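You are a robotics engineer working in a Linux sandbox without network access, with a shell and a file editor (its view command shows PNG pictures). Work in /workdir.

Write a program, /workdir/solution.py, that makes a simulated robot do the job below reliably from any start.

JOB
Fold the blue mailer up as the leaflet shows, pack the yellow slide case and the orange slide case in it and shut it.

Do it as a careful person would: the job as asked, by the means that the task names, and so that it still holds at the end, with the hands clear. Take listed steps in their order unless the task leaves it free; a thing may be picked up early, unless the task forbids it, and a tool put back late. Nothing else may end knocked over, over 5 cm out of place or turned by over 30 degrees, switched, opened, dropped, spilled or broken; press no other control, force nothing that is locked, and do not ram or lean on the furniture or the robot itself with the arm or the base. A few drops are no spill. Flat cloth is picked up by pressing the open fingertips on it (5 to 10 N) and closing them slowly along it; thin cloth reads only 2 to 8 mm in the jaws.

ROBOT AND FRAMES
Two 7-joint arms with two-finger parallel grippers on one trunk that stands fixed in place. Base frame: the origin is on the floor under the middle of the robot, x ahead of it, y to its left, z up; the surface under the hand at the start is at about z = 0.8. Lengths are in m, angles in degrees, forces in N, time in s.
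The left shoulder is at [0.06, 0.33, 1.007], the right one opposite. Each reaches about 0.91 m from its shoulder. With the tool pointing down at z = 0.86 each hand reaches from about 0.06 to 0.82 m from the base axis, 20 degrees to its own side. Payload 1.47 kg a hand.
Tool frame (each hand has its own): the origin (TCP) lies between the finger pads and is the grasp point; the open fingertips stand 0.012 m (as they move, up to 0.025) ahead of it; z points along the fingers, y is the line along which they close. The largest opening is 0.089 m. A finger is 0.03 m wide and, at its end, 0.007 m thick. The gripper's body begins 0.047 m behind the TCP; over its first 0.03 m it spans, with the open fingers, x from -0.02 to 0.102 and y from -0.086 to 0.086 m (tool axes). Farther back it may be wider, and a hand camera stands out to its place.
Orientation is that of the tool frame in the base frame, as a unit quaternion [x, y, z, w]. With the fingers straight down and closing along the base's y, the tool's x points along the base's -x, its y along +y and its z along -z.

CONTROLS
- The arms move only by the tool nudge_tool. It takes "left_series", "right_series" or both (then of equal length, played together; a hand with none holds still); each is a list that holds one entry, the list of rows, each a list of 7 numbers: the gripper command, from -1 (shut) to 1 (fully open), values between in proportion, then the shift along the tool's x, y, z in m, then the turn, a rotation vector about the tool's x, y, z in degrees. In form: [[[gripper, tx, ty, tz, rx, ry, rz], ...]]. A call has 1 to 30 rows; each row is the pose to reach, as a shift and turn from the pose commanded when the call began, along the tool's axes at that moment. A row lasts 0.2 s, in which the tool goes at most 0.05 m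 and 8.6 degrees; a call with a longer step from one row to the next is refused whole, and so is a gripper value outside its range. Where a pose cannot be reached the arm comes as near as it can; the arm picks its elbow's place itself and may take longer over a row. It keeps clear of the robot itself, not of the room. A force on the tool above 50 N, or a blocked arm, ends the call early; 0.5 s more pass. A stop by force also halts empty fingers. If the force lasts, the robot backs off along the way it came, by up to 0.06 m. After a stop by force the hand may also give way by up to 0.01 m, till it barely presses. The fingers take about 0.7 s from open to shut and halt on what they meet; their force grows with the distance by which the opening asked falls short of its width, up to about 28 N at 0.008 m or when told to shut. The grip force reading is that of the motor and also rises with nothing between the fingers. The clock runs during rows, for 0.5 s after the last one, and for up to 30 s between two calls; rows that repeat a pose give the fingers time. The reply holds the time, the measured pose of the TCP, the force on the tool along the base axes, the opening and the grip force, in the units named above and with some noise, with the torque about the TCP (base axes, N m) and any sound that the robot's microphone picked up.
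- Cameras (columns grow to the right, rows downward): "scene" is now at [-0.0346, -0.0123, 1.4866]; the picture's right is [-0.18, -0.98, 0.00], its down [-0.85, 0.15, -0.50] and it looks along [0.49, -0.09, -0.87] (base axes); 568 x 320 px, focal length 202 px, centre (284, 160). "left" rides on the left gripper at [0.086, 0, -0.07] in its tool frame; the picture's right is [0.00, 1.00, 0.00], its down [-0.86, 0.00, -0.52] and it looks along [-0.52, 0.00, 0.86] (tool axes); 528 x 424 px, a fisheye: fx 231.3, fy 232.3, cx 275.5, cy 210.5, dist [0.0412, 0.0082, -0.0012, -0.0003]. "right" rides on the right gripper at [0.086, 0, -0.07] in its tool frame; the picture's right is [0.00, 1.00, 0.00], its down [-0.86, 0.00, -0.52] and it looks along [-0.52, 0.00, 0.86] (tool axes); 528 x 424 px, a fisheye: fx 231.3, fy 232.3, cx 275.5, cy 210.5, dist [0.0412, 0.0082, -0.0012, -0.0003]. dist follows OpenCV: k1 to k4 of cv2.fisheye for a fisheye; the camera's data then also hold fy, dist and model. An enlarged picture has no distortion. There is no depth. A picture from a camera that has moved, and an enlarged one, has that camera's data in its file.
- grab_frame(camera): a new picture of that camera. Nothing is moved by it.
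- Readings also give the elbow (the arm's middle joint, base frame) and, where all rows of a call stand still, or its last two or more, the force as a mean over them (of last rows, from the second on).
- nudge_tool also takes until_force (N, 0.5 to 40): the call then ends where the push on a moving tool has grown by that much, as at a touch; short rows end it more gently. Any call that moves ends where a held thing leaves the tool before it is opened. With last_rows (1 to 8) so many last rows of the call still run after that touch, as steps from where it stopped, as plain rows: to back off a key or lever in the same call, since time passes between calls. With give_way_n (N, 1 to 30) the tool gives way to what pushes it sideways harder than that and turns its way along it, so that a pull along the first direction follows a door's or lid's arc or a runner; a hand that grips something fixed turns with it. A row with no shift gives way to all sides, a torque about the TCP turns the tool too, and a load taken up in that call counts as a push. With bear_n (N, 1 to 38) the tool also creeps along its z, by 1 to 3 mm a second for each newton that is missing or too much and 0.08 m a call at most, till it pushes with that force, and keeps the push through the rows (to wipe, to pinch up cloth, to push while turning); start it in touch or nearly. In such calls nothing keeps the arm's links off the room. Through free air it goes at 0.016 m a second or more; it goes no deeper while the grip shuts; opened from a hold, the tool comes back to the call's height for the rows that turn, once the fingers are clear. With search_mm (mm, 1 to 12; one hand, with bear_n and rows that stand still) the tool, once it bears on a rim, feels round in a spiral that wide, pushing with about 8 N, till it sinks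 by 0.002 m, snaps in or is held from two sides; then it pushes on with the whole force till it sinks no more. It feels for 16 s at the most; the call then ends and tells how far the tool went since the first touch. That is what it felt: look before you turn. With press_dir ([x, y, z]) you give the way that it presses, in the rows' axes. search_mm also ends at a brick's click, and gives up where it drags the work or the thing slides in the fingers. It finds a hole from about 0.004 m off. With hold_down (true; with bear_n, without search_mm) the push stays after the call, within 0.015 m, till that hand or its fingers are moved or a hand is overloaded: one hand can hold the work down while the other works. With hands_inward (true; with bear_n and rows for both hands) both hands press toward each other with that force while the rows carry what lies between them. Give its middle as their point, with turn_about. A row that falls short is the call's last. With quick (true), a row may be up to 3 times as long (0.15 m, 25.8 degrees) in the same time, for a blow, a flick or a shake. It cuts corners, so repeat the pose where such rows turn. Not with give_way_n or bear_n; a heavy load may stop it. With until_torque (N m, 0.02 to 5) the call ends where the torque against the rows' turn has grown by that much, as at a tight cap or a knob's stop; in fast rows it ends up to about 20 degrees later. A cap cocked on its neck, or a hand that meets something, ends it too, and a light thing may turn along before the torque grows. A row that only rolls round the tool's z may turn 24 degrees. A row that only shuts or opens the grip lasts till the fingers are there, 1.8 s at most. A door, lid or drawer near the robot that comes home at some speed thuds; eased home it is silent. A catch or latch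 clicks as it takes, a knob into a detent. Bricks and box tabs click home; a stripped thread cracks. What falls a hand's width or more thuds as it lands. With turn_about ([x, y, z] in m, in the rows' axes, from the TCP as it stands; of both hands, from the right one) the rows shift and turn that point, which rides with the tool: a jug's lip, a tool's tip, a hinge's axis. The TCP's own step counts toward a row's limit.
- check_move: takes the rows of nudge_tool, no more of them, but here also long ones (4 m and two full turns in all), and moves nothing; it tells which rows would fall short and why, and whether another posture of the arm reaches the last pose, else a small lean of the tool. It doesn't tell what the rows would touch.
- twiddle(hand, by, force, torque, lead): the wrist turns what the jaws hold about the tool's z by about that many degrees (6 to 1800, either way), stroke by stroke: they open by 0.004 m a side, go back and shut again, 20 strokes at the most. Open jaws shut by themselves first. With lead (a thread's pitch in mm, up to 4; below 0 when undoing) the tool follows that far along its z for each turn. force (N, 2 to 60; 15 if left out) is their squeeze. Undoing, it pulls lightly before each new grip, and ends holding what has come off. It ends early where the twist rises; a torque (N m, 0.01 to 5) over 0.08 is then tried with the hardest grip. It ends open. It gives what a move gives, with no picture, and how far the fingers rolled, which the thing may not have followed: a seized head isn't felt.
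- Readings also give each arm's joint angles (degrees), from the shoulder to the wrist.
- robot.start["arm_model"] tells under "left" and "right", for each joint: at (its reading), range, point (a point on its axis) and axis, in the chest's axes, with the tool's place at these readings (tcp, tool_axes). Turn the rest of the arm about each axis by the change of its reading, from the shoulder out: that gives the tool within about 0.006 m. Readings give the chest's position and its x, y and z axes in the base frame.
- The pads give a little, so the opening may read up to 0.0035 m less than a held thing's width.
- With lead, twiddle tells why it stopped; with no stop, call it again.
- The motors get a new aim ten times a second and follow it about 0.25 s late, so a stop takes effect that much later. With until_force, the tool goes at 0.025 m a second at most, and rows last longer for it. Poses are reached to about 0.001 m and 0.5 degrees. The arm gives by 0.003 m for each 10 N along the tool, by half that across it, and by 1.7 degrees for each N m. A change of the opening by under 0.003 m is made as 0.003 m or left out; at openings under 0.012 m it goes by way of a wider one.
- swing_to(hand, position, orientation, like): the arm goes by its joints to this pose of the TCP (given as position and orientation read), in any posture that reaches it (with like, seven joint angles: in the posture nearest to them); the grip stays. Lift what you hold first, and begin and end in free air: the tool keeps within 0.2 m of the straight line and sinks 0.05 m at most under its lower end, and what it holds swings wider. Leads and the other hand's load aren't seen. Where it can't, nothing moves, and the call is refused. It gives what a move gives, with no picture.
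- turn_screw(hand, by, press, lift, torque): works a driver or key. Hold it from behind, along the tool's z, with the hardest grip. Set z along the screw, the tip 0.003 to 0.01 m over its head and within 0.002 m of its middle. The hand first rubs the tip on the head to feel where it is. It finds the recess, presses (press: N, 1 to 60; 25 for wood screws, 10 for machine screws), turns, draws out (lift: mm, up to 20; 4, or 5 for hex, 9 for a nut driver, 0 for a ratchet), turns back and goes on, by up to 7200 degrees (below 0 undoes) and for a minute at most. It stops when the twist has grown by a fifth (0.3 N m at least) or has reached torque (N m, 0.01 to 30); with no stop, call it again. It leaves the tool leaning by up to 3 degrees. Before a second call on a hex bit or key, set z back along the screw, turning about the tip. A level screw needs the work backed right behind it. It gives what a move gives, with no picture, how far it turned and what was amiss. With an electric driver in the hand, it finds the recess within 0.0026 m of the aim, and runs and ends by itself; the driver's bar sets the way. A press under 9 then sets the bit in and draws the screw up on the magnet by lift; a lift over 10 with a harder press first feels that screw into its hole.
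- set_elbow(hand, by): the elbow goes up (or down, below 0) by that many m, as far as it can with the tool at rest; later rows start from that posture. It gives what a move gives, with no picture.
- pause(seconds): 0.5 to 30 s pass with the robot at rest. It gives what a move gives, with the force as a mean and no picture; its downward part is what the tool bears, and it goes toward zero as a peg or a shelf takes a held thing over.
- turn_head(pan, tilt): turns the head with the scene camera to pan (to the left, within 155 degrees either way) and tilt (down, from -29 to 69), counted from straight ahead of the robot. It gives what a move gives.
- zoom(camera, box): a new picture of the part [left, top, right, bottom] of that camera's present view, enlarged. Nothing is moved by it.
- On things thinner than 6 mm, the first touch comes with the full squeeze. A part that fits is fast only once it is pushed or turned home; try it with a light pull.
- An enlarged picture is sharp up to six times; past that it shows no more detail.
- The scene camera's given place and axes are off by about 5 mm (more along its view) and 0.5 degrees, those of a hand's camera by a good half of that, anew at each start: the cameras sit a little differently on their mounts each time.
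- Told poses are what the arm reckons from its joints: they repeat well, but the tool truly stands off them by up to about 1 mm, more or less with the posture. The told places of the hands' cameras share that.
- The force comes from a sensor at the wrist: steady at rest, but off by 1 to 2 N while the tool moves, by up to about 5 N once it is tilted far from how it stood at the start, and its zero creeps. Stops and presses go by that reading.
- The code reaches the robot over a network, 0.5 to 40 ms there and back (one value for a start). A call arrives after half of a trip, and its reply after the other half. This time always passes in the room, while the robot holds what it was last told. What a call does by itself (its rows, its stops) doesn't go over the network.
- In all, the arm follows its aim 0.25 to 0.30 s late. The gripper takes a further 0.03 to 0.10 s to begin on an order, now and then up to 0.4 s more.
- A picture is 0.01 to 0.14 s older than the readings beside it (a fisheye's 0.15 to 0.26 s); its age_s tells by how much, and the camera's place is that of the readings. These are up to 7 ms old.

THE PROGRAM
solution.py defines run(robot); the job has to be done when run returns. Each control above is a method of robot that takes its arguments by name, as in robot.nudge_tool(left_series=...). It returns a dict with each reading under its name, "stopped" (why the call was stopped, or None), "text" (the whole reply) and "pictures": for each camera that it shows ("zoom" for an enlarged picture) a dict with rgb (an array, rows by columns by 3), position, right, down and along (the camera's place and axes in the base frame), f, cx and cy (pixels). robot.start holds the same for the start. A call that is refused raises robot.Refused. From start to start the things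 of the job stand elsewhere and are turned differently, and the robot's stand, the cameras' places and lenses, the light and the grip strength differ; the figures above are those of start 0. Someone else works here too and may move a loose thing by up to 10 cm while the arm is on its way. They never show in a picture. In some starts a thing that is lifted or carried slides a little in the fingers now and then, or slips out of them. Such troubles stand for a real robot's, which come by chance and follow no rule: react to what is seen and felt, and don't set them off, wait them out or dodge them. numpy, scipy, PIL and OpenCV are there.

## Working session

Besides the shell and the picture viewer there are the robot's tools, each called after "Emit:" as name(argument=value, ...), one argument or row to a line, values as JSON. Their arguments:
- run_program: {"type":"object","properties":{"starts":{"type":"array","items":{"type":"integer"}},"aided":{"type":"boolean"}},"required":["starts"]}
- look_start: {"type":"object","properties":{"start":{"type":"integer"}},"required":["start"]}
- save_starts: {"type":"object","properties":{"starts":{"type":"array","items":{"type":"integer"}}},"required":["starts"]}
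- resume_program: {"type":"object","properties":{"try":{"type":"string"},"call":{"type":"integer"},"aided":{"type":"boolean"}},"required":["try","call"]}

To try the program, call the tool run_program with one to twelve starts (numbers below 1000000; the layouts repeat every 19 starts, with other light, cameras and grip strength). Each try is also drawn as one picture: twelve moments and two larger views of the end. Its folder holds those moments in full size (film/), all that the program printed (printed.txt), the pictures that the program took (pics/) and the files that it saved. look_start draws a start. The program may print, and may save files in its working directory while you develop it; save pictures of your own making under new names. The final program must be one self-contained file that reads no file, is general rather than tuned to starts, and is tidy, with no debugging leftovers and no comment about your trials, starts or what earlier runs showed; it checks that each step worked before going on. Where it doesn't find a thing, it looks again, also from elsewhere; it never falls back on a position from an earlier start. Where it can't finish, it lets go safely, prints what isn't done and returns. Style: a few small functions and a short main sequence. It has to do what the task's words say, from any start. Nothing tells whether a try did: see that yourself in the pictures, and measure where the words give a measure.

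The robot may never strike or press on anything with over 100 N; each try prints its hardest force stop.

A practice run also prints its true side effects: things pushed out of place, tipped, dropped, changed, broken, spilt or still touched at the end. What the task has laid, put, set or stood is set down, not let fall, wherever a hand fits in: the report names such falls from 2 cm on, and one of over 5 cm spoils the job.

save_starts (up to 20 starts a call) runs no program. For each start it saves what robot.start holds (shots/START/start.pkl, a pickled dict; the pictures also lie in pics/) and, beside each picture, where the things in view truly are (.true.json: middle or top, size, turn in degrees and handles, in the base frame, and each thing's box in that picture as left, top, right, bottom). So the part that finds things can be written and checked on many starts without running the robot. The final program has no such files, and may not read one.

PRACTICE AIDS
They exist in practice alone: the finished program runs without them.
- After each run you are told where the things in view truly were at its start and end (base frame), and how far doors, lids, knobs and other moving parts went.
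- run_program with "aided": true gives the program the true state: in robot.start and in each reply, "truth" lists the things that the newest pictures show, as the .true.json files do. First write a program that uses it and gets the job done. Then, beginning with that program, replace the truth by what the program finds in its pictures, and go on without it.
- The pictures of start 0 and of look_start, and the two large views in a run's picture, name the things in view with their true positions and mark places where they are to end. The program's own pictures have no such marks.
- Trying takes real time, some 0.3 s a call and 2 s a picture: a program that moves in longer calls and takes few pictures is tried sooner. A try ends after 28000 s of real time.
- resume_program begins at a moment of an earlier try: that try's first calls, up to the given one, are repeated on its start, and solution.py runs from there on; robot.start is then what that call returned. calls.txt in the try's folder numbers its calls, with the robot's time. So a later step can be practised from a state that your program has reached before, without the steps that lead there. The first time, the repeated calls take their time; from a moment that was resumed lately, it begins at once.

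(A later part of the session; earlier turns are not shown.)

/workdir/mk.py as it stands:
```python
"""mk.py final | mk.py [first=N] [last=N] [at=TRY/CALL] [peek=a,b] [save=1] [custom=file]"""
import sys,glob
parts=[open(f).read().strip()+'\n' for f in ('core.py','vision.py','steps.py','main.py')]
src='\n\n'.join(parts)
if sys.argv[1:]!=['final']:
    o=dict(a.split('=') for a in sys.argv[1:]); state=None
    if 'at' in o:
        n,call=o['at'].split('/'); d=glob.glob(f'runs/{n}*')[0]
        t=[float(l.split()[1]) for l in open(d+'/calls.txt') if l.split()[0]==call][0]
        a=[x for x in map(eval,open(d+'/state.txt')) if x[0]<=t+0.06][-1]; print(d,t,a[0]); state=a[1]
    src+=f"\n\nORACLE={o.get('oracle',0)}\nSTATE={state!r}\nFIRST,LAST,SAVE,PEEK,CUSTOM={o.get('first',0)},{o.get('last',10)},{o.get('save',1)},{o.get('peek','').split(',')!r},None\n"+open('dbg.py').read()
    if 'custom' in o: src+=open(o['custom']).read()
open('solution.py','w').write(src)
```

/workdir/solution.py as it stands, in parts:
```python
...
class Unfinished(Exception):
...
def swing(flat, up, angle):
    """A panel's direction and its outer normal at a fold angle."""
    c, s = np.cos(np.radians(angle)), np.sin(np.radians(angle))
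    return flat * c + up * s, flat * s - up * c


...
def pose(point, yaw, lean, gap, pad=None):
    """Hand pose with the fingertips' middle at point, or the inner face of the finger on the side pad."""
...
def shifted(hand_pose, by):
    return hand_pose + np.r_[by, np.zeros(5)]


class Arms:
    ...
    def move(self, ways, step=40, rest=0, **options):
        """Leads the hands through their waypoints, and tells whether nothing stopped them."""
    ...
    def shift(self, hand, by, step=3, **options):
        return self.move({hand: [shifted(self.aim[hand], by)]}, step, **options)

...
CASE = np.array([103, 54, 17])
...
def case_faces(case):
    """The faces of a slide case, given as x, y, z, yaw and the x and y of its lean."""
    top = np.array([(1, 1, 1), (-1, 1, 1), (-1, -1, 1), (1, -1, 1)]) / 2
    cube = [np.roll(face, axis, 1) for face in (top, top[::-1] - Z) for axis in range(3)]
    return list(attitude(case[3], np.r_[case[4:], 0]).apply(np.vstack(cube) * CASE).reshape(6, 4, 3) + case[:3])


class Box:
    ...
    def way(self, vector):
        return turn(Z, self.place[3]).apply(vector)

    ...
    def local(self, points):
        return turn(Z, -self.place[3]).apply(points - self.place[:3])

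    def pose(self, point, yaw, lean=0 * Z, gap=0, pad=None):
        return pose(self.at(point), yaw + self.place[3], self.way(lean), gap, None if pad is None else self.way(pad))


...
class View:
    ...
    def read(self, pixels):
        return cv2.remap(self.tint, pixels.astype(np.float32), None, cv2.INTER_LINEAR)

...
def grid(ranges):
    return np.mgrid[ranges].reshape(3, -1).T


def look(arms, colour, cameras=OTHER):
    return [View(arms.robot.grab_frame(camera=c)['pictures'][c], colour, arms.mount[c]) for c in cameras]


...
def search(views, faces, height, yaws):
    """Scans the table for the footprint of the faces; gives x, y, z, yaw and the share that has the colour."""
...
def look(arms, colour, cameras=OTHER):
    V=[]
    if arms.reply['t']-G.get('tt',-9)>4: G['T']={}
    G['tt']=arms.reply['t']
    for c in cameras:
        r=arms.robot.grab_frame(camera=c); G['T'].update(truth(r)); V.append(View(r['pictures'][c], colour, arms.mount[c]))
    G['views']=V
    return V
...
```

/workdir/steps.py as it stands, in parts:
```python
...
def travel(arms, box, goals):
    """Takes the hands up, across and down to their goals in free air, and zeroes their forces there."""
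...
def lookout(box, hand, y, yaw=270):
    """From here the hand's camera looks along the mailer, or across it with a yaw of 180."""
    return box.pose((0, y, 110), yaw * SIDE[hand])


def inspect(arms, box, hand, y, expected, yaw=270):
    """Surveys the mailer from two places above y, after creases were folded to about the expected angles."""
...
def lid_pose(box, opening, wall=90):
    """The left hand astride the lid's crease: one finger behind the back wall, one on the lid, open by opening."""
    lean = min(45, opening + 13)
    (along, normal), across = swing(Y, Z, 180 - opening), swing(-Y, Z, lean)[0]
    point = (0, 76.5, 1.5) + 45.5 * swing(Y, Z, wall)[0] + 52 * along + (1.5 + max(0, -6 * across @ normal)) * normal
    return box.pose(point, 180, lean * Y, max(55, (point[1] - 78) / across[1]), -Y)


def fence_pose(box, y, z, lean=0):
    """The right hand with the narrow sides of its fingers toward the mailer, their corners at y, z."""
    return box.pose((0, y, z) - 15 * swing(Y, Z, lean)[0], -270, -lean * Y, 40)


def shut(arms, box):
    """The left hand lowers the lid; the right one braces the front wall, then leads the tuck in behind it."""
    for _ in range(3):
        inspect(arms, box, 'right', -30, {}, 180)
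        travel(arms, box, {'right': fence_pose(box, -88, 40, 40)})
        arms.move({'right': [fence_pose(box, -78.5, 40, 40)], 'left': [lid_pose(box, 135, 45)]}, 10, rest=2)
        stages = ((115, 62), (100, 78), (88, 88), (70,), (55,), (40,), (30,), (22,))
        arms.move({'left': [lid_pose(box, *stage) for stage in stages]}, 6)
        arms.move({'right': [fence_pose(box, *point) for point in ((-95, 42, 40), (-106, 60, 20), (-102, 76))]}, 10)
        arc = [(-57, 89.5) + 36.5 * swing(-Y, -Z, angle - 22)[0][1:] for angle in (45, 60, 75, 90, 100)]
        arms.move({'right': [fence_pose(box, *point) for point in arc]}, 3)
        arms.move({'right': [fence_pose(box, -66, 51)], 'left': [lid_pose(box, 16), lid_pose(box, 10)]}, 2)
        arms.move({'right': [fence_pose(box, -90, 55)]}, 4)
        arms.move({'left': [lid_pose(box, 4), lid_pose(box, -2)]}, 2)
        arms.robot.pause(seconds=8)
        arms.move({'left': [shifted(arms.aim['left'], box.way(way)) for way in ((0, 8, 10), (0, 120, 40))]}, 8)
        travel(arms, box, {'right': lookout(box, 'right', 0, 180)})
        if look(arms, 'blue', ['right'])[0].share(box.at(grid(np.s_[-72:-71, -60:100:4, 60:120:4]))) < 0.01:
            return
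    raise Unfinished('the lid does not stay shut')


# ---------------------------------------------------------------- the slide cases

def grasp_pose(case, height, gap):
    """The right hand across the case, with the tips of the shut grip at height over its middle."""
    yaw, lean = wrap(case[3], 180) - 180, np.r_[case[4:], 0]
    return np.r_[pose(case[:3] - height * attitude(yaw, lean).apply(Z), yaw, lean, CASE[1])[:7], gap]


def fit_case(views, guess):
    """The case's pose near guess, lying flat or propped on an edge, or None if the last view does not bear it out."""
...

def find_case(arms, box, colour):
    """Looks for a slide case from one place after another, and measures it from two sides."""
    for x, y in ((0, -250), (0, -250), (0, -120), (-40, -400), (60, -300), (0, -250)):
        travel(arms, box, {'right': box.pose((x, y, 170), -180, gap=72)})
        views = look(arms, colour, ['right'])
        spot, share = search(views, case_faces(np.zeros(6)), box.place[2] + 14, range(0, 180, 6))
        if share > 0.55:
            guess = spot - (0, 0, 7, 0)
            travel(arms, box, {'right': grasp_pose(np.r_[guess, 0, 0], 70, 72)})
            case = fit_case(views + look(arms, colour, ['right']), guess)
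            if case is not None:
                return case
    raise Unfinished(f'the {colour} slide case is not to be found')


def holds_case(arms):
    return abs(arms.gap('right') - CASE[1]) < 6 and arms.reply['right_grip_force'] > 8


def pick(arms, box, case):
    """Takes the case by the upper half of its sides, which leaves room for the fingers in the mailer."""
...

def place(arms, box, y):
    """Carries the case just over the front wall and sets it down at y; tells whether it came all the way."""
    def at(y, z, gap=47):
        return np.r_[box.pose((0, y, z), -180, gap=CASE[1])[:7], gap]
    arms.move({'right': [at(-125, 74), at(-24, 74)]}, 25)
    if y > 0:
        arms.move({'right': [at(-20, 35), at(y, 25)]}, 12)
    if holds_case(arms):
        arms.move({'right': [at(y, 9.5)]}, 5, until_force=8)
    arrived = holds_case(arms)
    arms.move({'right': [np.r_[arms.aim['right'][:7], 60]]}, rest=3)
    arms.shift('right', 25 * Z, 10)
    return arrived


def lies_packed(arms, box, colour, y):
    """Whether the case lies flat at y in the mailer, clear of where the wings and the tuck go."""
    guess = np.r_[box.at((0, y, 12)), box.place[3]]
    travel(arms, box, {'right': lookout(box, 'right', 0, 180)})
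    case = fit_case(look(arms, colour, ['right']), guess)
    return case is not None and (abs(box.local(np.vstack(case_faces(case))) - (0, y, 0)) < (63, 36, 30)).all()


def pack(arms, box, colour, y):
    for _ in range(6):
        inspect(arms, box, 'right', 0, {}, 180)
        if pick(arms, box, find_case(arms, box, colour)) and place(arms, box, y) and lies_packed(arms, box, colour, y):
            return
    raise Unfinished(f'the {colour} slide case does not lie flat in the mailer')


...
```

```bash
cd /workdir && python - <<'EOF'
s=open('steps.py').read()
a=s.index("def shut("); b=s.index('# ---------------------------------------------------------------- the slide cases')
s=s[:a]+'''def lower_lid(arms, box, dwell):
    """The left hand lowers the lid; the right one braces the front wall, then leads the tuck in behind it."""
    travel(arms, box, {'right': fence_pose(box, -88, 40, 40)})
    arms.move({'right': [fence_pose(box, -78.5, 40, 40)], 'left': [lid_pose(box, 135, 45)]}, 10, rest=2)
    stages = ((115, 62), (100, 78), (88, 88), (70,), (55,), (40,), (30,), (22,))
    arms.move({'left': [lid_pose(box, *stage) for stage in stages]}, 6)
    arms.move({'right': [fence_pose(box, *point) for point in ((-95, 42, 40), (-106, 60, 20), (-102, 76))]}, 10)
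    arc = [(-57, 89.5) + 36.5 * swing(-Y, -Z, angle - 22)[0][1:] for angle in (45, 60, 75, 90, 100)]
    arms.move({'right': [fence_pose(box, *point) for point in arc]}, 3)
    arms.move({'right': [fence_pose(box, -66, 51)], 'left': [lid_pose(box, 16), lid_pose(box, 10)]}, 2)
    arms.move({'right': [fence_pose(box, -90, 55)]}, 4)
    arms.move({'left': [lid_pose(box, 4), lid_pose(box, -2)]}, 2)
    arms.robot.pause(seconds=dwell)
    arms.move({'left': [shifted(arms.aim['left'], box.way(way)) for way in ((0, 8, 10), (0, 120, 40))]}, 8)


def shut(arms, box):
    for dwell in (8, 16, 30):
        inspect(arms, box, 'right', -30, {}, 180)
        lower_lid(arms, box, dwell)
        travel(arms, box, {'right': lookout(box, 'right', -30, 180)})
        if look(arms, 'orange', ['right'])[0].share(box.at(grid(np.s_[-50:51:4, -50:1:4, 21:22]))) > 0.1:
            box.angles.update({'back wall': 60, 'lid': 50})
            continue
        box.angles.update({'back wall': 87, 'tuck': 87})
        inspect(arms, box, 'right', 0, {'lid': 93}, 180)
        if box.angles['lid'] > 87:
            return
    raise Unfinished('the lid does not stay shut')


'''+s[b:]
a=s.index("def find_case("); b=s.index('def holds_case')
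s=s[:a]+'''def find_case(arms, box, colour):
    """Looks for a slide case from one place after another, and measures it from two sides."""
    for attempt, (x, y) in enumerate(((0, -250), (0, -150), (-40, -380), (60, -280), (-60, -200), (0, -60))):
        travel(arms, box, {'right': box.pose((x, y, 170), -180, gap=72)})
        views = look(arms, colour, ['right'])
        spot, share = search(views, case_faces(np.zeros(6)), box.place[2] + 14, range(0, 180, 6))
        if share > 0.45:
            guess = spot - (0, 0, 7, 0)
            travel(arms, box, {'right': shifted(grasp_pose(np.r_[guess, 0, 0], 70, 72), attempt % 3 * (25 * Z - 25 * X))})
            case = fit_case(views + look(arms, colour, ['right']), guess)
            if case is not None:
                return case
    raise Unfinished(f'the {colour} slide case is not to be found')


'''+s[b:]
a=s.index("def place("); b=s.index('def lies_packed')
s=s[:a]+'''def place(arms, box, colour, y):
    """Carries the case just over the front wall and sets it down at y; tells whether it came all the way."""
    def at(y, z, gap=47):
        return np.r_[box.pose((x, y, z), -180, gap=CASE[1])[:7], gap]
    x = 0
    arms.move({'right': [at(-125, 74)]}, 25)
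    if not holds_case(arms):
        return False
    held, share = search(look(arms, colour, ['right']), case_faces(np.zeros(6)), box.place[2] + 81, box.place[3:])
    off_centre = box.local(held[:3])[0]
    if share > 0.45 and 6 < abs(off_centre) < 55:
        x = -off_centre
    arms.move({'right': [at(-125, 74), at(-24, 74)]}, 25)
    if y > 0:
        arms.move({'right': [at(-20, 35), at(y, 25)]}, 12)
    if holds_case(arms):
        arms.move({'right': [at(y, 9.5)]}, 5, until_force=8)
    arrived = holds_case(arms)
    arms.move({'right': [np.r_[arms.aim['right'][:7], 60]]}, rest=3)
    arms.shift('right', 25 * Z, 10)
    return arrived


'''+s[b:]
s=s.replace('''        if pick(arms, box, find_case(arms, box, colour)) and place(arms, box, y) and lies_packed(arms, box, colour, y):
            return
''','''        case = find_case(arms, box, colour)
        if pick(arms, box, case) and place(arms, box, colour, y) and lies_packed(arms, box, colour, y):
            return
''')
open('steps.py','w').write(s)
EOF
python mk.py && python -c "import ast;ast.parse(open('solution.py').read())"
```

```text
(no output)
```

Emit:
run_program(
  starts=[57,58,59,61,63,65,66,70,72,74,75,60],
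  aided=true,
)

```text
start 57: the program ran to its end; ended at 628 s after 337 calls; force stops 0; side effects: none; picture: runs/042_start57/film.png
truly, at the start (base frame, m): blue mailer middle [0.33, 0.018, 0.816], turned 0.0 degrees; yellow slide case middle [0.262, -0.24, 0.824], turned 0.0 degrees; blue mailer inside top [0.33, 0.02, 0.818], turned 0.0 degrees; orange slide case middle [0.396, -0.299, 0.823], turned 24.0 degrees; blue mailer inner wall middle [0.33, -0.132, 0.816], turned to 0.0 degrees (shut 90.0, open 0.0); blue mailer wall top middle [0.33, -0.107, 0.816], turned to 0.0 degrees (shut 90.0, open 0.0); blue mailer right front ear middle [0.429, -0.083, 0.816], turned to -0.0 degrees (shut 90.0, open 0.0); blue mailer front wall middle [0.33, -0.081, 0.816], turned to -0.0 degrees (shut 90.0, open 0.0); blue mailer left front ear middle [0.231, -0.083, 0.816], turned to -0.0 degrees (shut 90.0, open 0.0); packing board middle [0.33, 0.045, 0.807], turned -90.0 degrees; booklet middle [0.55, -0.41, 0.803], turned -97.0 degrees; blue mailer back wall middle [0.33, 0.118, 0.816], turned to -0.0 degrees (shut 90.0, open 0.0); blue mailer left side middle [0.231, 0.018, 0.816], turned to -0.0 degrees (shut 90.0, open 0.0); booklet middle [0.55, -0.41, 0.801], turned -86.0 degrees; blue mailer right side middle [0.429, 0.018, 0.816], turned to -0.0 degrees (shut 90.0, open 0.0); blue mailer left back ear middle [0.231, 0.117, 0.816], turned to 0.0 degrees (shut 90.0, open 0.0)
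truly, at the end (base frame, m): blue mailer middle [0.327, 0.017, 0.816], turned 1.0 degrees; blue mailer inside top [0.327, 0.019, 0.818], turned 1.0 degrees; blue mailer wall top middle [0.328, -0.056, 0.862], turned to 81.0 degrees (shut 90.0, open 0.0); blue mailer lid flap middle [0.328, -0.048, 0.845], turned to 88.6 degrees (shut 90.0, open 0.0); blue mailer front wall middle [0.328, -0.06, 0.839], turned to 89.4 degrees (shut 90.0, open 0.0); blue mailer inner wall middle [0.328, -0.052, 0.84], turned to 98.0 degrees (shut 90.0, open 0.0); blue mailer lid middle [0.327, 0.023, 0.862], turned to 91.1 degrees (shut 90.0, open 0.0); blue mailer back wall middle [0.326, 0.095, 0.839], turned to 88.4 degrees (shut 90.0, open 0.0); blue mailer left back ear middle [0.275, 0.09, 0.839], turned to 89.4 degrees (shut 90.0, open 0.0); blue mailer right back ear middle [0.378, 0.092, 0.839], turned to 89.4 degrees (shut 90.0, open 0.0); blue mailer left lid wing middle [0.258, 0.019, 0.845], turned to 100.7 degrees (shut 90.0, open 0.0); blue mailer right lid wing middle [0.396, 0.022, 0.845], turned to 100.5 degrees (shut 90.0, open 0.0); blue mailer left side middle [0.25, 0.016, 0.839], turned to 89.0 degrees (shut 90.0, open 0.0); blue mailer right side middle [0.404, 0.019, 0.839], turned to 89.0 degrees (shut 90.0, open 0.0); packing board middle [0.33, 0.045, 0.807], turned -90.0 degrees; mailer leaflet middle [0.58, 0.045, 0.933], turned -90.0 degrees
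truly, parts that move: blue mailer inner wall turns from 90 (shut) to 0 (open) degrees: 0 at the start, 0 to 110.8 on the way, 98 at the end; blue mailer wall top turns from 90 (shut) to 0 (open) degrees: 0 at the start, 0 to 98 on the way, 81 at the end; blue mailer right front ear turns from 90 (shut) to 0 (open) degrees: -0 at the start, -18.6 to 147.1 on the way, 89.6 at the end; blue mailer front wall turns from 90 (shut) to 0 (open) degrees: -0 at the start, -0 to 90.6 on the way, 89.4 at the end; blue mailer left front ear turns from 90 (shut) to 0 (open) degrees: -0 at the start, -22.5 to 149.8 on the way, 89.6 at the end; blue mailer back wall turns from 90 (shut) to 0 (open) degrees: -0 at the start, -0.1 to 90.5 on the way, 88.4 at the end; blue mailer left side turns from 90 (shut) to 0 (open) degrees: -0 at the start, -0 to 144.1 on the way, 89 at the end; blue mailer right side turns from 90 (shut) to 0 (open) degrees: -0 at the start, -0 to 142.6 on the way, 89 at the end
all done 621.1

start 58: the program ran to its end; ended at 721 s after 397 calls; force stops 0; side effects: none; picture: runs/042_start58/film.png
truly, at the start (base frame, m): blue mailer middle [0.317, 0.115, 0.816], turned 0.0 degrees; yellow slide case middle [0.235, -0.147, 0.824], turned -84.0 degrees; blue mailer inside top [0.317, 0.117, 0.818], turned 0.0 degrees; orange slide case middle [0.385, -0.133, 0.824], turned -15.0 degrees; blue mailer inner wall middle [0.317, -0.035, 0.816], turned to 0.0 degrees (shut 90.0, open 0.0); blue mailer back wall middle [0.316, 0.215, 0.816], turned to -0.0 degrees (shut 90.0, open 0.0); blue mailer wall top middle [0.317, -0.01, 0.816], turned to 0.0 degrees (shut 90.0, open 0.0); blue mailer right back ear middle [0.415,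 0.214, 0.816], turned to 0.0 degrees (shut 90.0, open 0.0); blue mailer right side middle [0.416, 0.116, 0.816], turned to 0.0 degrees (shut 90.0, open 0.0); packing board middle [0.317, 0.142, 0.807], turned -90.0 degrees; mailer leaflet middle [0.58, 0.145, 0.933], turned -90.0 degrees; blue mailer right front ear middle [0.416, 0.014, 0.816], turned to -0.0 degrees (shut 90.0, open 0.0); blue mailer front wall middle [0.317, 0.016, 0.816], turned to -0.0 degrees (shut 90.0, open 0.0); blue mailer left back ear middle [0.217, 0.214, 0.816], turned to 0.0 degrees (shut 90.0, open 0.0); blue mailer lid middle [0.316, 0.309, 0.816], turned to 0.0 degrees (shut 90.0, open 0.0); blue mailer left side middle [0.217, 0.115, 0.816], turned to 0.0 degrees (shut 90.0, open 0.0)
truly, at the end (base frame, m): blue mailer middle [0.315, 0.111, 0.816], turned 1.0 degrees; blue mailer inside top [0.315, 0.113, 0.818], turned 1.0 degrees; blue mailer wall top middle [0.316, 0.037, 0.862], turned to 82.8 degrees (shut 90.0, open 0.0); blue mailer front wall middle [0.316, 0.034, 0.839], turned to 89.4 degrees (shut 90.0, open 0.0); blue mailer inner wall middle [0.316, 0.041, 0.84], turned to 96.2 degrees (shut 90.0, open 0.0); blue mailer lid flap middle [0.316, 0.045, 0.837], turned to 84.9 degrees (shut 90.0, open 0.0); blue mailer lid middle [0.315, 0.118, 0.858], turned to 94.8 degrees (shut 90.0, open 0.0); blue mailer back wall middle [0.315, 0.188, 0.839], turned to 87.8 degrees (shut 90.0, open 0.0); blue mailer right back ear middle [0.366, 0.185, 0.839], turned to 89.4 degrees (shut 90.0, open 0.0); blue mailer left back ear middle [0.263, 0.184, 0.839], turned to 89.4 degrees (shut 90.0, open 0.0); blue mailer right lid wing middle [0.384, 0.116, 0.841], turned to 99.8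 degrees (shut 90.0, open 0.0); blue mailer left lid wing middle [0.244, 0.115, 0.841], turned to 93.3 degrees (shut 90.0, open 0.0); blue mailer right side middle [0.392, 0.111, 0.839], turned to 90.2 degrees (shut 90.0, open 0.0); blue mailer left side middle [0.239, 0.11, 0.839], turned to 89.6 degrees (shut 90.0, open 0.0); packing board middle [0.317, 0.142, 0.807], turned -90.0 degrees; mailer leaflet middle [0.58, 0.145, 0.933], turned -90.0 degrees
truly, parts that move: blue mailer inner wall turns from 90 (shut) to 0 (open) degrees: 0 at the start, 0 to 109.7 on the way, 96.2 at the end; blue mailer back wall turns from 90 (shut) to 0 (open) degrees: -0 at the start, -0 to 90.6 on the way, 87.8 at the end; blue mailer wall top turns from 90 (shut) to 0 (open) degrees: 0 at the start, 0 to 97.9 on the way, 82.8 at the end; blue mailer right back ear turns from 90 (shut) to 0 (open) degrees: 0 at the start, -22.1 to 148.1 on the way, 89.4 at the end; blue mailer right side turns from 90 (shut) to 0 (open) degrees: 0 at the start, 0 to 143.9 on the way, 90.2 at the end; blue mailer right front ear turns from 90 (shut) to 0 (open) degrees: -0 at the start, -22.1 to 148.9 on the way, 89.6 at the end; blue mailer front wall turns from 90 (shut) to 0 (open) degrees: -0 at the start, -0 to 90.7 on the way, 89.4 at the end; blue mailer left back ear turns from 90 (shut) to 0 (open) degrees: 0 at the start, -28.4 to 145.3 on the way, 89.4 at the end
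all done 714.9

start 59: the program ran to its end; ended at 432 s after 227 calls; force stops 0; side effects: none; picture: runs/042_start59/film.png
truly, at the start (base frame, m): blue mailer middle [0.473, 0.167, 0.816], turned 0.0 degrees; yellow slide case middle [0.421, -0.11, 0.824], turned -92.0 degrees; blue mailer inside top [0.473, 0.168, 0.818], turned 0.0 degrees; orange slide case middle [0.537, -0.156, 0.822], turned 51.0 degrees; blue mailer left side middle [0.374, 0.166, 0.816], turned to 0.0 degrees (shut 90.0, open 0.0); blue mailer left front ear middle [0.374, 0.064, 0.816], turned to -0.0 degrees (shut 90.0, open 0.0); blue mailer left back ear middle [0.373, 0.265, 0.816], turned to 0.0 degrees (shut 90.0, open 0.0); packing board middle [0.473, 0.193, 0.807], turned -90.0 degrees; blue mailer front wall middle [0.473, 0.067, 0.816], turned to -0.0 degrees (shut 90.0, open 0.0); blue mailer back wall middle [0.472, 0.266, 0.816], turned to -0.0 degrees (shut 90.0, open 0.0); blue mailer wall top middle [0.474, 0.041, 0.816], turned to 0.0 degrees (shut 90.0, open 0.0); blue mailer inner wall middle [0.474, 0.016, 0.816], turned to 0.0 degrees (shut 90.0, open 0.0); blue mailer left lid wing middle [0.382, 0.362, 0.816], turned to 0.0 degrees (shut 90.0, open 0.0); blue mailer right side middle [0.572, 0.167, 0.816], turned to 0.0 degrees (shut 90.0, open 0.0); blue mailer right front ear middle [0.572, 0.065, 0.816], turned to -0.0 degrees (shut 90.0, open 0.0); blue mailer lid middle [0.472, 0.36, 0.816], turned to 0.0 degrees (shut 90.0, open 0.0)
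truly, at the end (base frame, m): blue mailer middle [0.473, 0.165, 0.816], turned -1.0 degrees; yellow slide case middle [0.421, -0.11, 0.824], turned -92.0 degrees; blue mailer inside top [0.474, 0.167, 0.818], turned -1.0 degrees; orange slide case middle [0.537, -0.158, 0.821], turned 51.0 degrees; blue mailer left back ear middle [0.422, 0.241, 0.841], turned to 84.9 degrees (shut 90.0, open 0.0); blue mailer right back ear middle [0.528, 0.239, 0.841], turned to 84.2 degrees (shut 90.0, open 0.0); blue mailer back wall middle [0.476, 0.264, 0.817], turned to 0.5 degrees (shut 90.0, open 0.0); blue mailer lid middle [0.478, 0.358, 0.817], turned to -0.6 degrees (shut 90.0, open 0.0); packing board middle [0.473, 0.193, 0.807], turned -90.0 degrees; blue mailer left lid wing middle [0.389, 0.363, 0.817], turned to 0.0 degrees (shut 90.0, open 0.0); blue mailer left side middle [0.395, 0.167, 0.839], turned to 84.1 degrees (shut 90.0, open 0.0); blue mailer right side middle [0.552, 0.163, 0.839], turned to 85.2 degrees (shut 90.0, open 0.0); blue mailer right lid wing middle [0.567, 0.359, 0.817], turned to 0.0 degrees (shut 90.0, open 0.0); blue mailer inner wall middle [0.471, 0.073, 0.872], turned to 76.7 degrees (shut 90.0, open 0.0); blue mailer wall top middle [0.471, 0.058, 0.854], turned to 10.7 degrees (shut 90.0, open 0.0); blue mailer lid flap middle [0.48, 0.447, 0.817], turned to 0.0 degrees (shut 90.0, open 0.0)
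truly, parts that move: blue mailer left side turns from 90 (shut) to 0 (open) degrees: 0 at the start, 0 to 140.6 on the way, 84.1 at the end; blue mailer left front ear turns from 90 (shut) to 0 (open) degrees: -0 at the start, -13 to 146.5 on the way, 84 at the end; blue mailer left back ear turns from 90 (shut) to 0 (open) degrees: 0 at the start, -13 to 147.5 on the way, 84.9 at the end; blue mailer front wall turns from 90 (shut) to 0 (open) degrees: -0 at the start, -0 to 90.9 on the way, 50.6 at the end; blue mailer back wall turns from 90 (shut) to 0 (open) degrees: -0 at the start, -0 to 4.7 on the way, 0.5 at the end; blue mailer wall top turns from 90 (shut) to 0 (open) degrees: 0 at the start, -0.1 to 80 on the way, 10.7 at the end; blue mailer inner wall turns from 90 (shut) to 0 (open) degrees: 0 at the start, 0 to 135 on the way, 76.7 at the end; blue mailer left lid wing turns from 90 (shut) to 0 (open) degrees: 0 at the start, 0 to 0 on the way, 0 at the end
FAILED roll and lock the front wall 425.9 the tabs are not in their slots

start 61: the program ran to its end; ended at 619 s after 331 calls; force stops 0; side effects: none; picture: runs/042_start61/film.png
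truly, at the start (base frame, m): blue mailer middle [0.38, 0.168, 0.816], turned 0.0 degrees; yellow slide case middle [0.312, -0.09, 0.824], turned 0.0 degrees; blue mailer inside top [0.38, 0.17, 0.818], turned 0.0 degrees; orange slide case middle [0.431, -0.139, 0.824], turned -63.0 degrees; blue mailer back wall middle [0.38, 0.268, 0.816], turned to -0.0 degrees (shut 90.0, open 0.0); blue mailer right side middle [0.479, 0.168, 0.816], turned to 0.0 degrees (shut 90.0, open 0.0); packing board middle [0.38, 0.195, 0.807], turned -90.0 degrees; blue mailer right back ear middle [0.479, 0.267, 0.816], turned to 0.0 degrees (shut 90.0, open 0.0); mailer leaflet middle [0.63, 0.195, 0.933], turned -90.0 degrees; blue mailer inner wall middle [0.38, 0.018, 0.816], turned to 0.0 degrees (shut 90.0, open 0.0); blue mailer left side middle [0.281, 0.168, 0.816], turned to 0.0 degrees (shut 90.0, open 0.0); blue mailer front wall middle [0.38, 0.069, 0.816], turned to -0.0 degrees (shut 90.0, open 0.0); blue mailer left back ear middle [0.281, 0.267, 0.816], turned to 0.0 degrees (shut 90.0, open 0.0); blue mailer wall top middle [0.38, 0.043, 0.816], turned to 0.0 degrees (shut 90.0, open 0.0); blue mailer right front ear middle [0.479, 0.067, 0.816], turned to -0.0 degrees (shut 90.0, open 0.0); blue mailer lid middle [0.38, 0.362, 0.816], turned to 0.0 degrees (shut 90.0, open 0.0)
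truly, at the end (base frame, m): blue mailer middle [0.38, 0.169, 0.816], turned -1.0 degrees; blue mailer inside top [0.38, 0.17, 0.818], turned -1.0 degrees; blue mailer wall top middle [0.379, 0.095, 0.862], turned to 80.8 degrees (shut 90.0, open 0.0); blue mailer lid flap middle [0.379, 0.103, 0.847], turned to 88.8 degrees (shut 90.0, open 0.0); blue mailer front wall middle [0.379, 0.092, 0.839], turned to 89.4 degrees (shut 90.0, open 0.0); blue mailer inner wall middle [0.379, 0.099, 0.84], turned to 98.1 degrees (shut 90.0, open 0.0); blue mailer lid middle [0.38, 0.175, 0.864], turned to 90.5 degrees (shut 90.0, open 0.0); blue mailer back wall middle [0.381, 0.246, 0.839], turned to 87.8 degrees (shut 90.0, open 0.0); blue mailer left back ear middle [0.33, 0.243, 0.839], turned to 89.4 degrees (shut 90.0, open 0.0); blue mailer right back ear middle [0.433, 0.241, 0.839], turned to 89.4 degrees (shut 90.0, open 0.0); blue mailer left lid wing middle [0.311, 0.173, 0.847], turned to 98.5 degrees (shut 90.0, open 0.0); blue mailer right lid wing middle [0.45, 0.171, 0.847], turned to 99.3 degrees (shut 90.0, open 0.0); blue mailer left side middle [0.303, 0.17, 0.839], turned to 88.9 degrees (shut 90.0, open 0.0); blue mailer right side middle [0.457, 0.168, 0.839], turned to 88.9 degrees (shut 90.0, open 0.0); packing board middle [0.38, 0.195, 0.807], turned -90.0 degrees; mailer leaflet middle [0.63, 0.195, 0.933], turned -90.0 degrees
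truly, parts that move: blue mailer back wall turns from 90 (shut) to 0 (open) degrees: -0 at the start, -0.1 to 90.6 on the way, 87.8 at the end; blue mailer right side turns from 90 (shut) to 0 (open) degrees: 0 at the start, 0 to 142.1 on the way, 88.9 at the end; blue mailer right back ear turns from 90 (shut) to 0 (open) degrees: 0 at the start, -17.2 to 148.5 on the way, 89.4 at the end; blue mailer inner wall turns from 90 (shut) to 0 (open) degrees: 0 at the start, 0 to 112.6 on the way, 98.1 at the end; blue mailer left side turns from 90 (shut) to 0 (open) degrees: 0 at the start, 0 to 143 on the way, 88.9 at the end; blue mailer front wall turns from 90 (shut) to 0 (open) degrees: -0 at the start, -0 to 90.6 on the way, 89.4 at the end; blue mailer left back ear turns from 90 (shut) to 0 (open) degrees: 0 at the start, -19.7 to 146.5 on the way, 89.4 at the end; blue mailer wall top turns from 90 (shut) to 0 (open) degrees: 0 at the start, 0 to 98.1 on the way, 80.8 at the end
all done 612.5

start 63: the program ran to its end; ended at 668 s after 351 calls; force stops 0; side effects: none; picture: runs/042_start63/film.png
truly, at the start (base frame, m): blue mailer middle [0.38, 0.218, 0.816], turned 0.0 degrees; yellow slide case middle [0.289, -0.023, 0.824], turned -89.0 degrees; blue mailer inside top [0.38, 0.22, 0.818], turned 0.0 degrees; orange slide case middle [0.426, -0.051, 0.824], turned 2.0 degrees; blue mailer back wall middle [0.38, 0.318, 0.816], turned to -0.0 degrees (shut 90.0, open 0.0); blue mailer left back ear middle [0.281, 0.317, 0.816], turned to 0.0 degrees (shut 90.0, open 0.0); packing board middle [0.38, 0.245, 0.807], turned -90.0 degrees; blue mailer left side middle [0.281, 0.218, 0.816], turned to 0.0 degrees (shut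 90.0, open 0.0); blue mailer lid middle [0.38, 0.412, 0.816], turned to 0.0 degrees (shut 90.0, open 0.0); blue mailer left lid wing middle [0.291, 0.414, 0.816], turned to 0.0 degrees (shut 90.0, open 0.0); blue mailer right back ear middle [0.479, 0.317, 0.816], turned to 0.0 degrees (shut 90.0, open 0.0); blue mailer right side middle [0.479, 0.218, 0.816], turned to 0.0 degrees (shut 90.0, open 0.0); blue mailer right lid wing middle [0.469, 0.414, 0.816], turned to 0.0 degrees (shut 90.0, open 0.0); blue mailer front wall middle [0.38, 0.119, 0.816], turned to -0.0 degrees (shut 90.0, open 0.0); blue mailer inner wall middle [0.38, 0.068, 0.816], turned to 0.0 degrees (shut 90.0, open 0.0); blue mailer lid flap middle [0.38, 0.501, 0.816], turned to 0.0 degrees (shut 90.0, open 0.0)
truly, at the end (base frame, m): blue mailer middle [0.38, 0.218, 0.816], turned 1.0 degrees; blue mailer inside top [0.38, 0.22, 0.818], turned 1.0 degrees; blue mailer wall top middle [0.381, 0.145, 0.862], turned to 81.1 degrees (shut 90.0, open 0.0); blue mailer lid flap middle [0.381, 0.153, 0.842], turned to 87.1 degrees (shut 90.0, open 0.0); blue mailer front wall middle [0.381, 0.142, 0.839], turned to 89.4 degrees (shut 90.0, open 0.0); blue mailer inner wall middle [0.381, 0.149, 0.84], turned to 97.8 degrees (shut 90.0, open 0.0); blue mailer lid middle [0.38, 0.225, 0.861], turned to 92.6 degrees (shut 90.0, open 0.0); blue mailer back wall middle [0.379, 0.296, 0.839], turned to 87.8 degrees (shut 90.0, open 0.0); blue mailer left back ear middle [0.328, 0.291, 0.839], turned to 89.4 degrees (shut 90.0, open 0.0); blue mailer right back ear middle [0.43, 0.292, 0.839], turned to 89.4 degrees (shut 90.0, open 0.0); blue mailer left lid wing middle [0.311, 0.222, 0.844], turned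 to 99.6 degrees (shut 90.0, open 0.0); blue mailer right lid wing middle [0.449, 0.223, 0.844], turned to 98.8 degrees (shut 90.0, open 0.0); blue mailer left side middle [0.303, 0.218, 0.839], turned to 89.2 degrees (shut 90.0, open 0.0); blue mailer right side middle [0.457, 0.219, 0.839], turned to 89.2 degrees (shut 90.0, open 0.0); packing board middle [0.38, 0.245, 0.807], turned -90.0 degrees; mailer leaflet middle [0.63, 0.245, 0.933], turned -90.0 degrees
truly, parts that move: blue mailer back wall turns from 90 (shut) to 0 (open) degrees: -0 at the start, -0 to 90.6 on the way, 87.8 at the end; blue mailer left back ear turns from 90 (shut) to 0 (open) degrees: 0 at the start, -18.1 to 148 on the way, 89.4 at the end; blue mailer left side turns from 90 (shut) to 0 (open) degrees: 0 at the start, 0 to 142.4 on the way, 89.2 at the end; blue mailer lid turns from 90 (shut) to 0 (open) degrees: 0 at the start, -0.7 to 92.6 on the way, 92.6 at the end; blue mailer left lid wing turns from 90 (shut) to 0 (open) degrees: 0 at the start, 0 to 168.6 on the way, 99.6 at the end; blue mailer right back ear turns from 90 (shut) to 0 (open) degrees: 0 at the start, -18.3 to 146.2 on the way, 89.4 at the end; blue mailer right side turns from 90 (shut) to 0 (open) degrees: 0 at the start, 0 to 142.5 on the way, 89.2 at the end; blue mailer right lid wing turns from 90 (shut) to 0 (open) degrees: 0 at the start, 0 to 167.8 on the way, 98.8 at the end
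all done 660.8

start 65: the program ran to its end; ended at 647 s after 349 calls; force stops 0; side effects: none; picture: runs/042_start65/film.png
truly, at the start (base frame, m): blue mailer middle [0.38, 0.118, 0.816], turned 0.0 degrees; yellow slide case middle [0.333, -0.092, 0.824], turned -1.0 degrees; blue mailer inside top [0.38, 0.12, 0.818], turned 0.0 degrees; orange slide case middle [0.446, -0.172, 0.824], turned -172.0 degrees; blue mailer inner wall middle [0.38, -0.032, 0.816], turned to 0.0 degrees (shut 90.0, open 0.0); blue mailer wall top middle [0.38, -0.007, 0.816], turned to 0.0 degrees (shut 90.0, open 0.0); packing board middle [0.38, 0.145, 0.807], turned -90.0 degrees; blue mailer front wall middle [0.38, 0.019, 0.816], turned to -0.0 degrees (shut 90.0, open 0.0); blue mailer back wall middle [0.38, 0.218, 0.816], turned to -0.0 degrees (shut 90.0, open 0.0); blue mailer left side middle [0.281, 0.118, 0.816], turned to 0.0 degrees (shut 90.0, open 0.0); blue mailer left front ear middle [0.281, 0.017, 0.816], turned to -0.0 degrees (shut 90.0, open 0.0); blue mailer right side middle [0.479, 0.118, 0.816], turned to 0.0 degrees (shut 90.0, open 0.0); blue mailer left back ear middle [0.281, 0.217, 0.816], turned to 0.0 degrees (shut 90.0, open 0.0); blue mailer right front ear middle [0.479, 0.017, 0.816], turned to -0.0 degrees (shut 90.0, open 0.0); blue mailer right back ear middle [0.479, 0.217, 0.816], turned to 0.0 degrees (shut 90.0, open 0.0); mailer leaflet middle [0.63, 0.145, 0.933], turned -90.0 degrees
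truly, at the end (base frame, m): blue mailer middle [0.382, 0.136, 0.816], turned 0.0 degrees; blue mailer inside top [0.382, 0.138, 0.818], turned 0.0 degrees; blue mailer wall top middle [0.382, 0.063, 0.862], turned to 80.5 degrees (shut 90.0, open 0.0); blue mailer front wall middle [0.382, 0.059, 0.839], turned to 89.4 degrees (shut 90.0, open 0.0); blue mailer inner wall middle [0.382, 0.066, 0.84], turned to 98.5 degrees (shut 90.0, open 0.0); blue mailer lid flap middle [0.382, 0.071, 0.842], turned to 86.1 degrees (shut 90.0, open 0.0); blue mailer lid middle [0.382, 0.143, 0.861], turned to 93.5 degrees (shut 90.0, open 0.0); blue mailer back wall middle [0.383, 0.214, 0.839], turned to 87.3 degrees (shut 90.0, open 0.0); blue mailer left back ear middle [0.332, 0.21, 0.839], turned to 89.4 degrees (shut 90.0, open 0.0); blue mailer right back ear middle [0.434, 0.209, 0.839], turned to 89.4 degrees (shut 90.0, open 0.0); blue mailer left lid wing middle [0.313, 0.141, 0.844], turned to 97.2 degrees (shut 90.0, open 0.0); blue mailer right lid wing middle [0.451, 0.14, 0.844], turned to 100.5 degrees (shut 90.0, open 0.0); blue mailer left side middle [0.306, 0.137, 0.839], turned to 90.1 degrees (shut 90.0, open 0.0); blue mailer right side middle [0.459, 0.136, 0.839], turned to 90.0 degrees (shut 90.0, open 0.0); packing board middle [0.38, 0.145, 0.807], turned -90.0 degrees; mailer leaflet middle [0.63, 0.145, 0.933], turned -90.0 degrees
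truly, parts that move: blue mailer inner wall turns from 90 (shut) to 0 (open) degrees: 0 at the start, 0 to 111.1 on the way, 98.5 at the end; blue mailer wall top turns from 90 (shut) to 0 (open) degrees: 0 at the start, 0 to 98.3 on the way, 80.5 at the end; blue mailer front wall turns from 90 (shut) to 0 (open) degrees: -0 at the start, -0 to 90.7 on the way, 89.4 at the end; blue mailer back wall turns from 90 (shut) to 0 (open) degrees: -0 at the start, -0.1 to 90.6 on the way, 87.3 at the end; blue mailer left side turns from 90 (shut) to 0 (open) degrees: 0 at the start, 0 to 142.5 on the way, 90.1 at the end; blue mailer left front ear turns from 90 (shut) to 0 (open) degrees: -0 at the start, -18.3 to 148.4 on the way, 89.6 at the end; blue mailer right side turns from 90 (shut) to 0 (open) degrees: 0 at the start, 0 to 142.7 on the way, 90 at the end; blue mailer left back ear turns from 90 (shut) to 0 (open) degrees: 0 at the start, -18.3 to 149.2 on the way, 89.4 at the end
all done 640.3

start 66: the program ran to its end; ended at 637 s after 342 calls; force stops 0; side effects: none; picture: runs/042_start66/film.png
truly, at the start (base frame, m): blue mailer middle [0.38, 0.168, 0.816], turned 0.0 degrees; yellow slide case middle [0.313, -0.122, 0.824], turned 83.0 degrees; blue mailer inside top [0.38, 0.17, 0.818], turned 0.0 degrees; orange slide case middle [0.436, -0.152, 0.822], turned -19.0 degrees; blue mailer inner wall middle [0.38, 0.018, 0.816], turned to 0.0 degrees (shut 90.0, open 0.0); blue mailer wall top middle [0.38, 0.043, 0.816], turned to 0.0 degrees (shut 90.0, open 0.0); blue mailer front wall middle [0.38, 0.069, 0.816], turned to -0.0 degrees (shut 90.0, open 0.0); blue mailer left side middle [0.281, 0.168, 0.816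], turned to 0.0 degrees (shut 90.0, open 0.0); packing board middle [0.38, 0.195, 0.807], turned -90.0 degrees; blue mailer back wall middle [0.38, 0.268, 0.816], turned to -0.0 degrees (shut 90.0, open 0.0); blue mailer left front ear middle [0.281, 0.067, 0.816], turned to -0.0 degrees (shut 90.0, open 0.0); blue mailer right front ear middle [0.479, 0.067, 0.816], turned to -0.0 degrees (shut 90.0, open 0.0); blue mailer left back ear middle [0.281, 0.267, 0.816], turned to 0.0 degrees (shut 90.0, open 0.0); blue mailer right side middle [0.479, 0.168, 0.816], turned to 0.0 degrees (shut 90.0, open 0.0); blue mailer right back ear middle [0.479, 0.267, 0.816], turned to 0.0 degrees (shut 90.0, open 0.0); blue mailer lid middle [0.38, 0.362, 0.816], turned to 0.0 degrees (shut 90.0, open 0.0)
truly, at the end (base frame, m): blue mailer middle [0.38, 0.168, 0.816], turned -1.0 degrees; blue mailer inside top [0.38, 0.17, 0.818], turned -1.0 degrees; blue mailer wall top middle [0.379, 0.095, 0.862], turned to 80.7 degrees (shut 90.0, open 0.0); blue mailer lid flap middle [0.379, 0.103, 0.843], turned to 86.7 degrees (shut 90.0, open 0.0); blue mailer front wall middle [0.379, 0.091, 0.839], turned to 89.4 degrees (shut 90.0, open 0.0); blue mailer inner wall middle [0.379, 0.098, 0.84], turned to 98.3 degrees (shut 90.0, open 0.0); blue mailer lid middle [0.38, 0.175, 0.861], turned to 92.8 degrees (shut 90.0, open 0.0); blue mailer back wall middle [0.382, 0.246, 0.839], turned to 87.2 degrees (shut 90.0, open 0.0); blue mailer left back ear middle [0.33, 0.243, 0.839], turned to 89.5 degrees (shut 90.0, open 0.0); blue mailer right back ear middle [0.433, 0.24, 0.839], turned to 89.5 degrees (shut 90.0, open 0.0); blue mailer left lid wing middle [0.311, 0.174, 0.844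], turned to 99.1 degrees (shut 90.0, open 0.0); blue mailer right lid wing middle [0.449, 0.171, 0.845], turned to 101.5 degrees (shut 90.0, open 0.0); blue mailer left side middle [0.303, 0.17, 0.839], turned to 89.1 degrees (shut 90.0, open 0.0); blue mailer right side middle [0.457, 0.167, 0.839], turned to 89.1 degrees (shut 90.0, open 0.0); packing board middle [0.38, 0.196, 0.807], turned -90.0 degrees; mailer leaflet middle [0.63, 0.195, 0.933], turned -90.0 degrees
truly, parts that move: blue mailer inner wall turns from 90 (shut) to 0 (open) degrees: 0 at the start, 0 to 110.3 on the way, 98.3 at the end; blue mailer wall top turns from 90 (shut) to 0 (open) degrees: 0 at the start, 0 to 98.3 on the way, 80.7 at the end; blue mailer front wall turns from 90 (shut) to 0 (open) degrees: -0 at the start, -0 to 90.7 on the way, 89.4 at the end; blue mailer left side turns from 90 (shut) to 0 (open) degrees: 0 at the start, 0 to 141.8 on the way, 89.1 at the end; blue mailer back wall turns from 90 (shut) to 0 (open) degrees: -0 at the start, -0 to 90.6 on the way, 87.2 at the end; blue mailer left front ear turns from 90 (shut) to 0 (open) degrees: -0 at the start, -16.5 to 148.1 on the way, 89.6 at the end; blue mailer right front ear turns from 90 (shut) to 0 (open) degrees: -0 at the start, -17.3 to 145.7 on the way, 89.6 at the end; blue mailer left back ear turns from 90 (shut) to 0 (open) degrees: 0 at the start, -16.5 to 145.7 on the way, 89.5 at the end
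all done 630.1

start 70: the program ran to its end; ended at 625 s after 332 calls; force stops 0; side effects: none; picture: runs/042_start70/film.png
truly, at the start (base frame, m): blue mailer middle [0.43, 0.068, 0.816], turned 0.0 degrees; yellow slide case middle [0.362, -0.19, 0.824], turned 0.0 degrees; blue mailer inside top [0.43, 0.07, 0.818], turned 0.0 degrees; orange slide case middle [0.459, -0.2, 0.824], turned -95.0 degrees; blue mailer back wall middle [0.43, 0.168, 0.816], turned to -0.0 degrees (shut 90.0, open 0.0); blue mailer lid middle [0.43, 0.262, 0.816], turned to 0.0 degrees (shut 90.0, open 0.0); blue mailer left back ear middle [0.331, 0.167, 0.816], turned to 0.0 degrees (shut 90.0, open 0.0); blue mailer right back ear middle [0.529, 0.167, 0.816], turned to 0.0 degrees (shut 90.0, open 0.0); packing board middle [0.43, 0.095, 0.807], turned -90.0 degrees; blue mailer left lid wing middle [0.341, 0.265, 0.816], turned to 0.0 degrees (shut 90.0, open 0.0); blue mailer right lid wing middle [0.519, 0.265, 0.816], turned to 0.0 degrees (shut 90.0, open 0.0); blue mailer left side middle [0.331, 0.068, 0.816], turned to 0.0 degrees (shut 90.0, open 0.0); blue mailer right side middle [0.529, 0.069, 0.816], turned to 0.0 degrees (shut 90.0, open 0.0); blue mailer lid flap middle [0.43, 0.351, 0.816], turned to 0.0 degrees (shut 90.0, open 0.0); blue mailer inner wall middle [0.43, -0.082, 0.816], turned to 0.0 degrees (shut 90.0, open 0.0); mailer leaflet middle [0.68, 0.095, 0.933], turned -90.0 degrees
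truly, at the end (base frame, m): blue mailer middle [0.427, 0.068, 0.816], turned 0.0 degrees; blue mailer inside top [0.427, 0.069, 0.818], turned 0.0 degrees; blue mailer wall top middle [0.427, -0.006, 0.862], turned to 79.9 degrees (shut 90.0, open 0.0); blue mailer front wall middle [0.427, -0.009, 0.839], turned to 89.4 degrees (shut 90.0, open 0.0); blue mailer inner wall middle [0.427, -0.002, 0.84], turned to 99.1 degrees (shut 90.0, open 0.0); blue mailer lid flap middle [0.427, 0.003, 0.841], turned to 85.9 degrees (shut 90.0, open 0.0); blue mailer lid middle [0.427, 0.075, 0.86], turned to 93.8 degrees (shut 90.0, open 0.0); blue mailer back wall middle [0.428, 0.145, 0.839], turned to 87.3 degrees (shut 90.0, open 0.0); blue mailer left back ear middle [0.377, 0.142, 0.839], turned to 89.3 degrees (shut 90.0, open 0.0); blue mailer right back ear middle [0.479, 0.141, 0.839], turned to 89.4 degrees (shut 90.0, open 0.0); blue mailer left lid wing middle [0.358, 0.073, 0.843], turned to 99.2 degrees (shut 90.0, open 0.0); blue mailer right lid wing middle [0.496, 0.072, 0.843], turned to 101.5 degrees (shut 90.0, open 0.0); blue mailer left side middle [0.351, 0.068, 0.839], turned to 89.3 degrees (shut 90.0, open 0.0); blue mailer right side middle [0.504, 0.067, 0.839], turned to 89.5 degrees (shut 90.0, open 0.0); packing board middle [0.43, 0.095, 0.807], turned -90.0 degrees; mailer leaflet middle [0.68, 0.095, 0.933], turned -90.0 degrees
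truly, parts that move: blue mailer back wall turns from 90 (shut) to 0 (open) degrees: -0 at the start, -0.1 to 90.6 on the way, 87.3 at the end; blue mailer lid turns from 90 (shut) to 0 (open) degrees: 0 at the start, -0.3 to 93.8 on the way, 93.8 at the end; blue mailer left back ear turns from 90 (shut) to 0 (open) degrees: 0 at the start, -22.2 to 150.7 on the way, 89.3 at the end; blue mailer right back ear turns from 90 (shut) to 0 (open) degrees: 0 at the start, -25.3 to 146.5 on the way, 89.4 at the end; blue mailer left lid wing turns from 90 (shut) to 0 (open) degrees: 0 at the start, 0 to 168.3 on the way, 99.2 at the end; blue mailer right lid wing turns from 90 (shut) to 0 (open) degrees: 0 at the start, 0 to 172 on the way, 101.5 at the end; blue mailer left side turns from 90 (shut) to 0 (open) degrees: 0 at the start, 0 to 143.9 on the way, 89.3 at the end; blue mailer right side turns from 90 (shut) to 0 (open) degrees: 0 at the start, 0 to 145.1 on the way, 89.5 at the end
all done 618.0

start 72: the program ran to its end; ended at 616 s after 331 calls; force stops 0; side effects: none; picture: runs/042_start72/film.png
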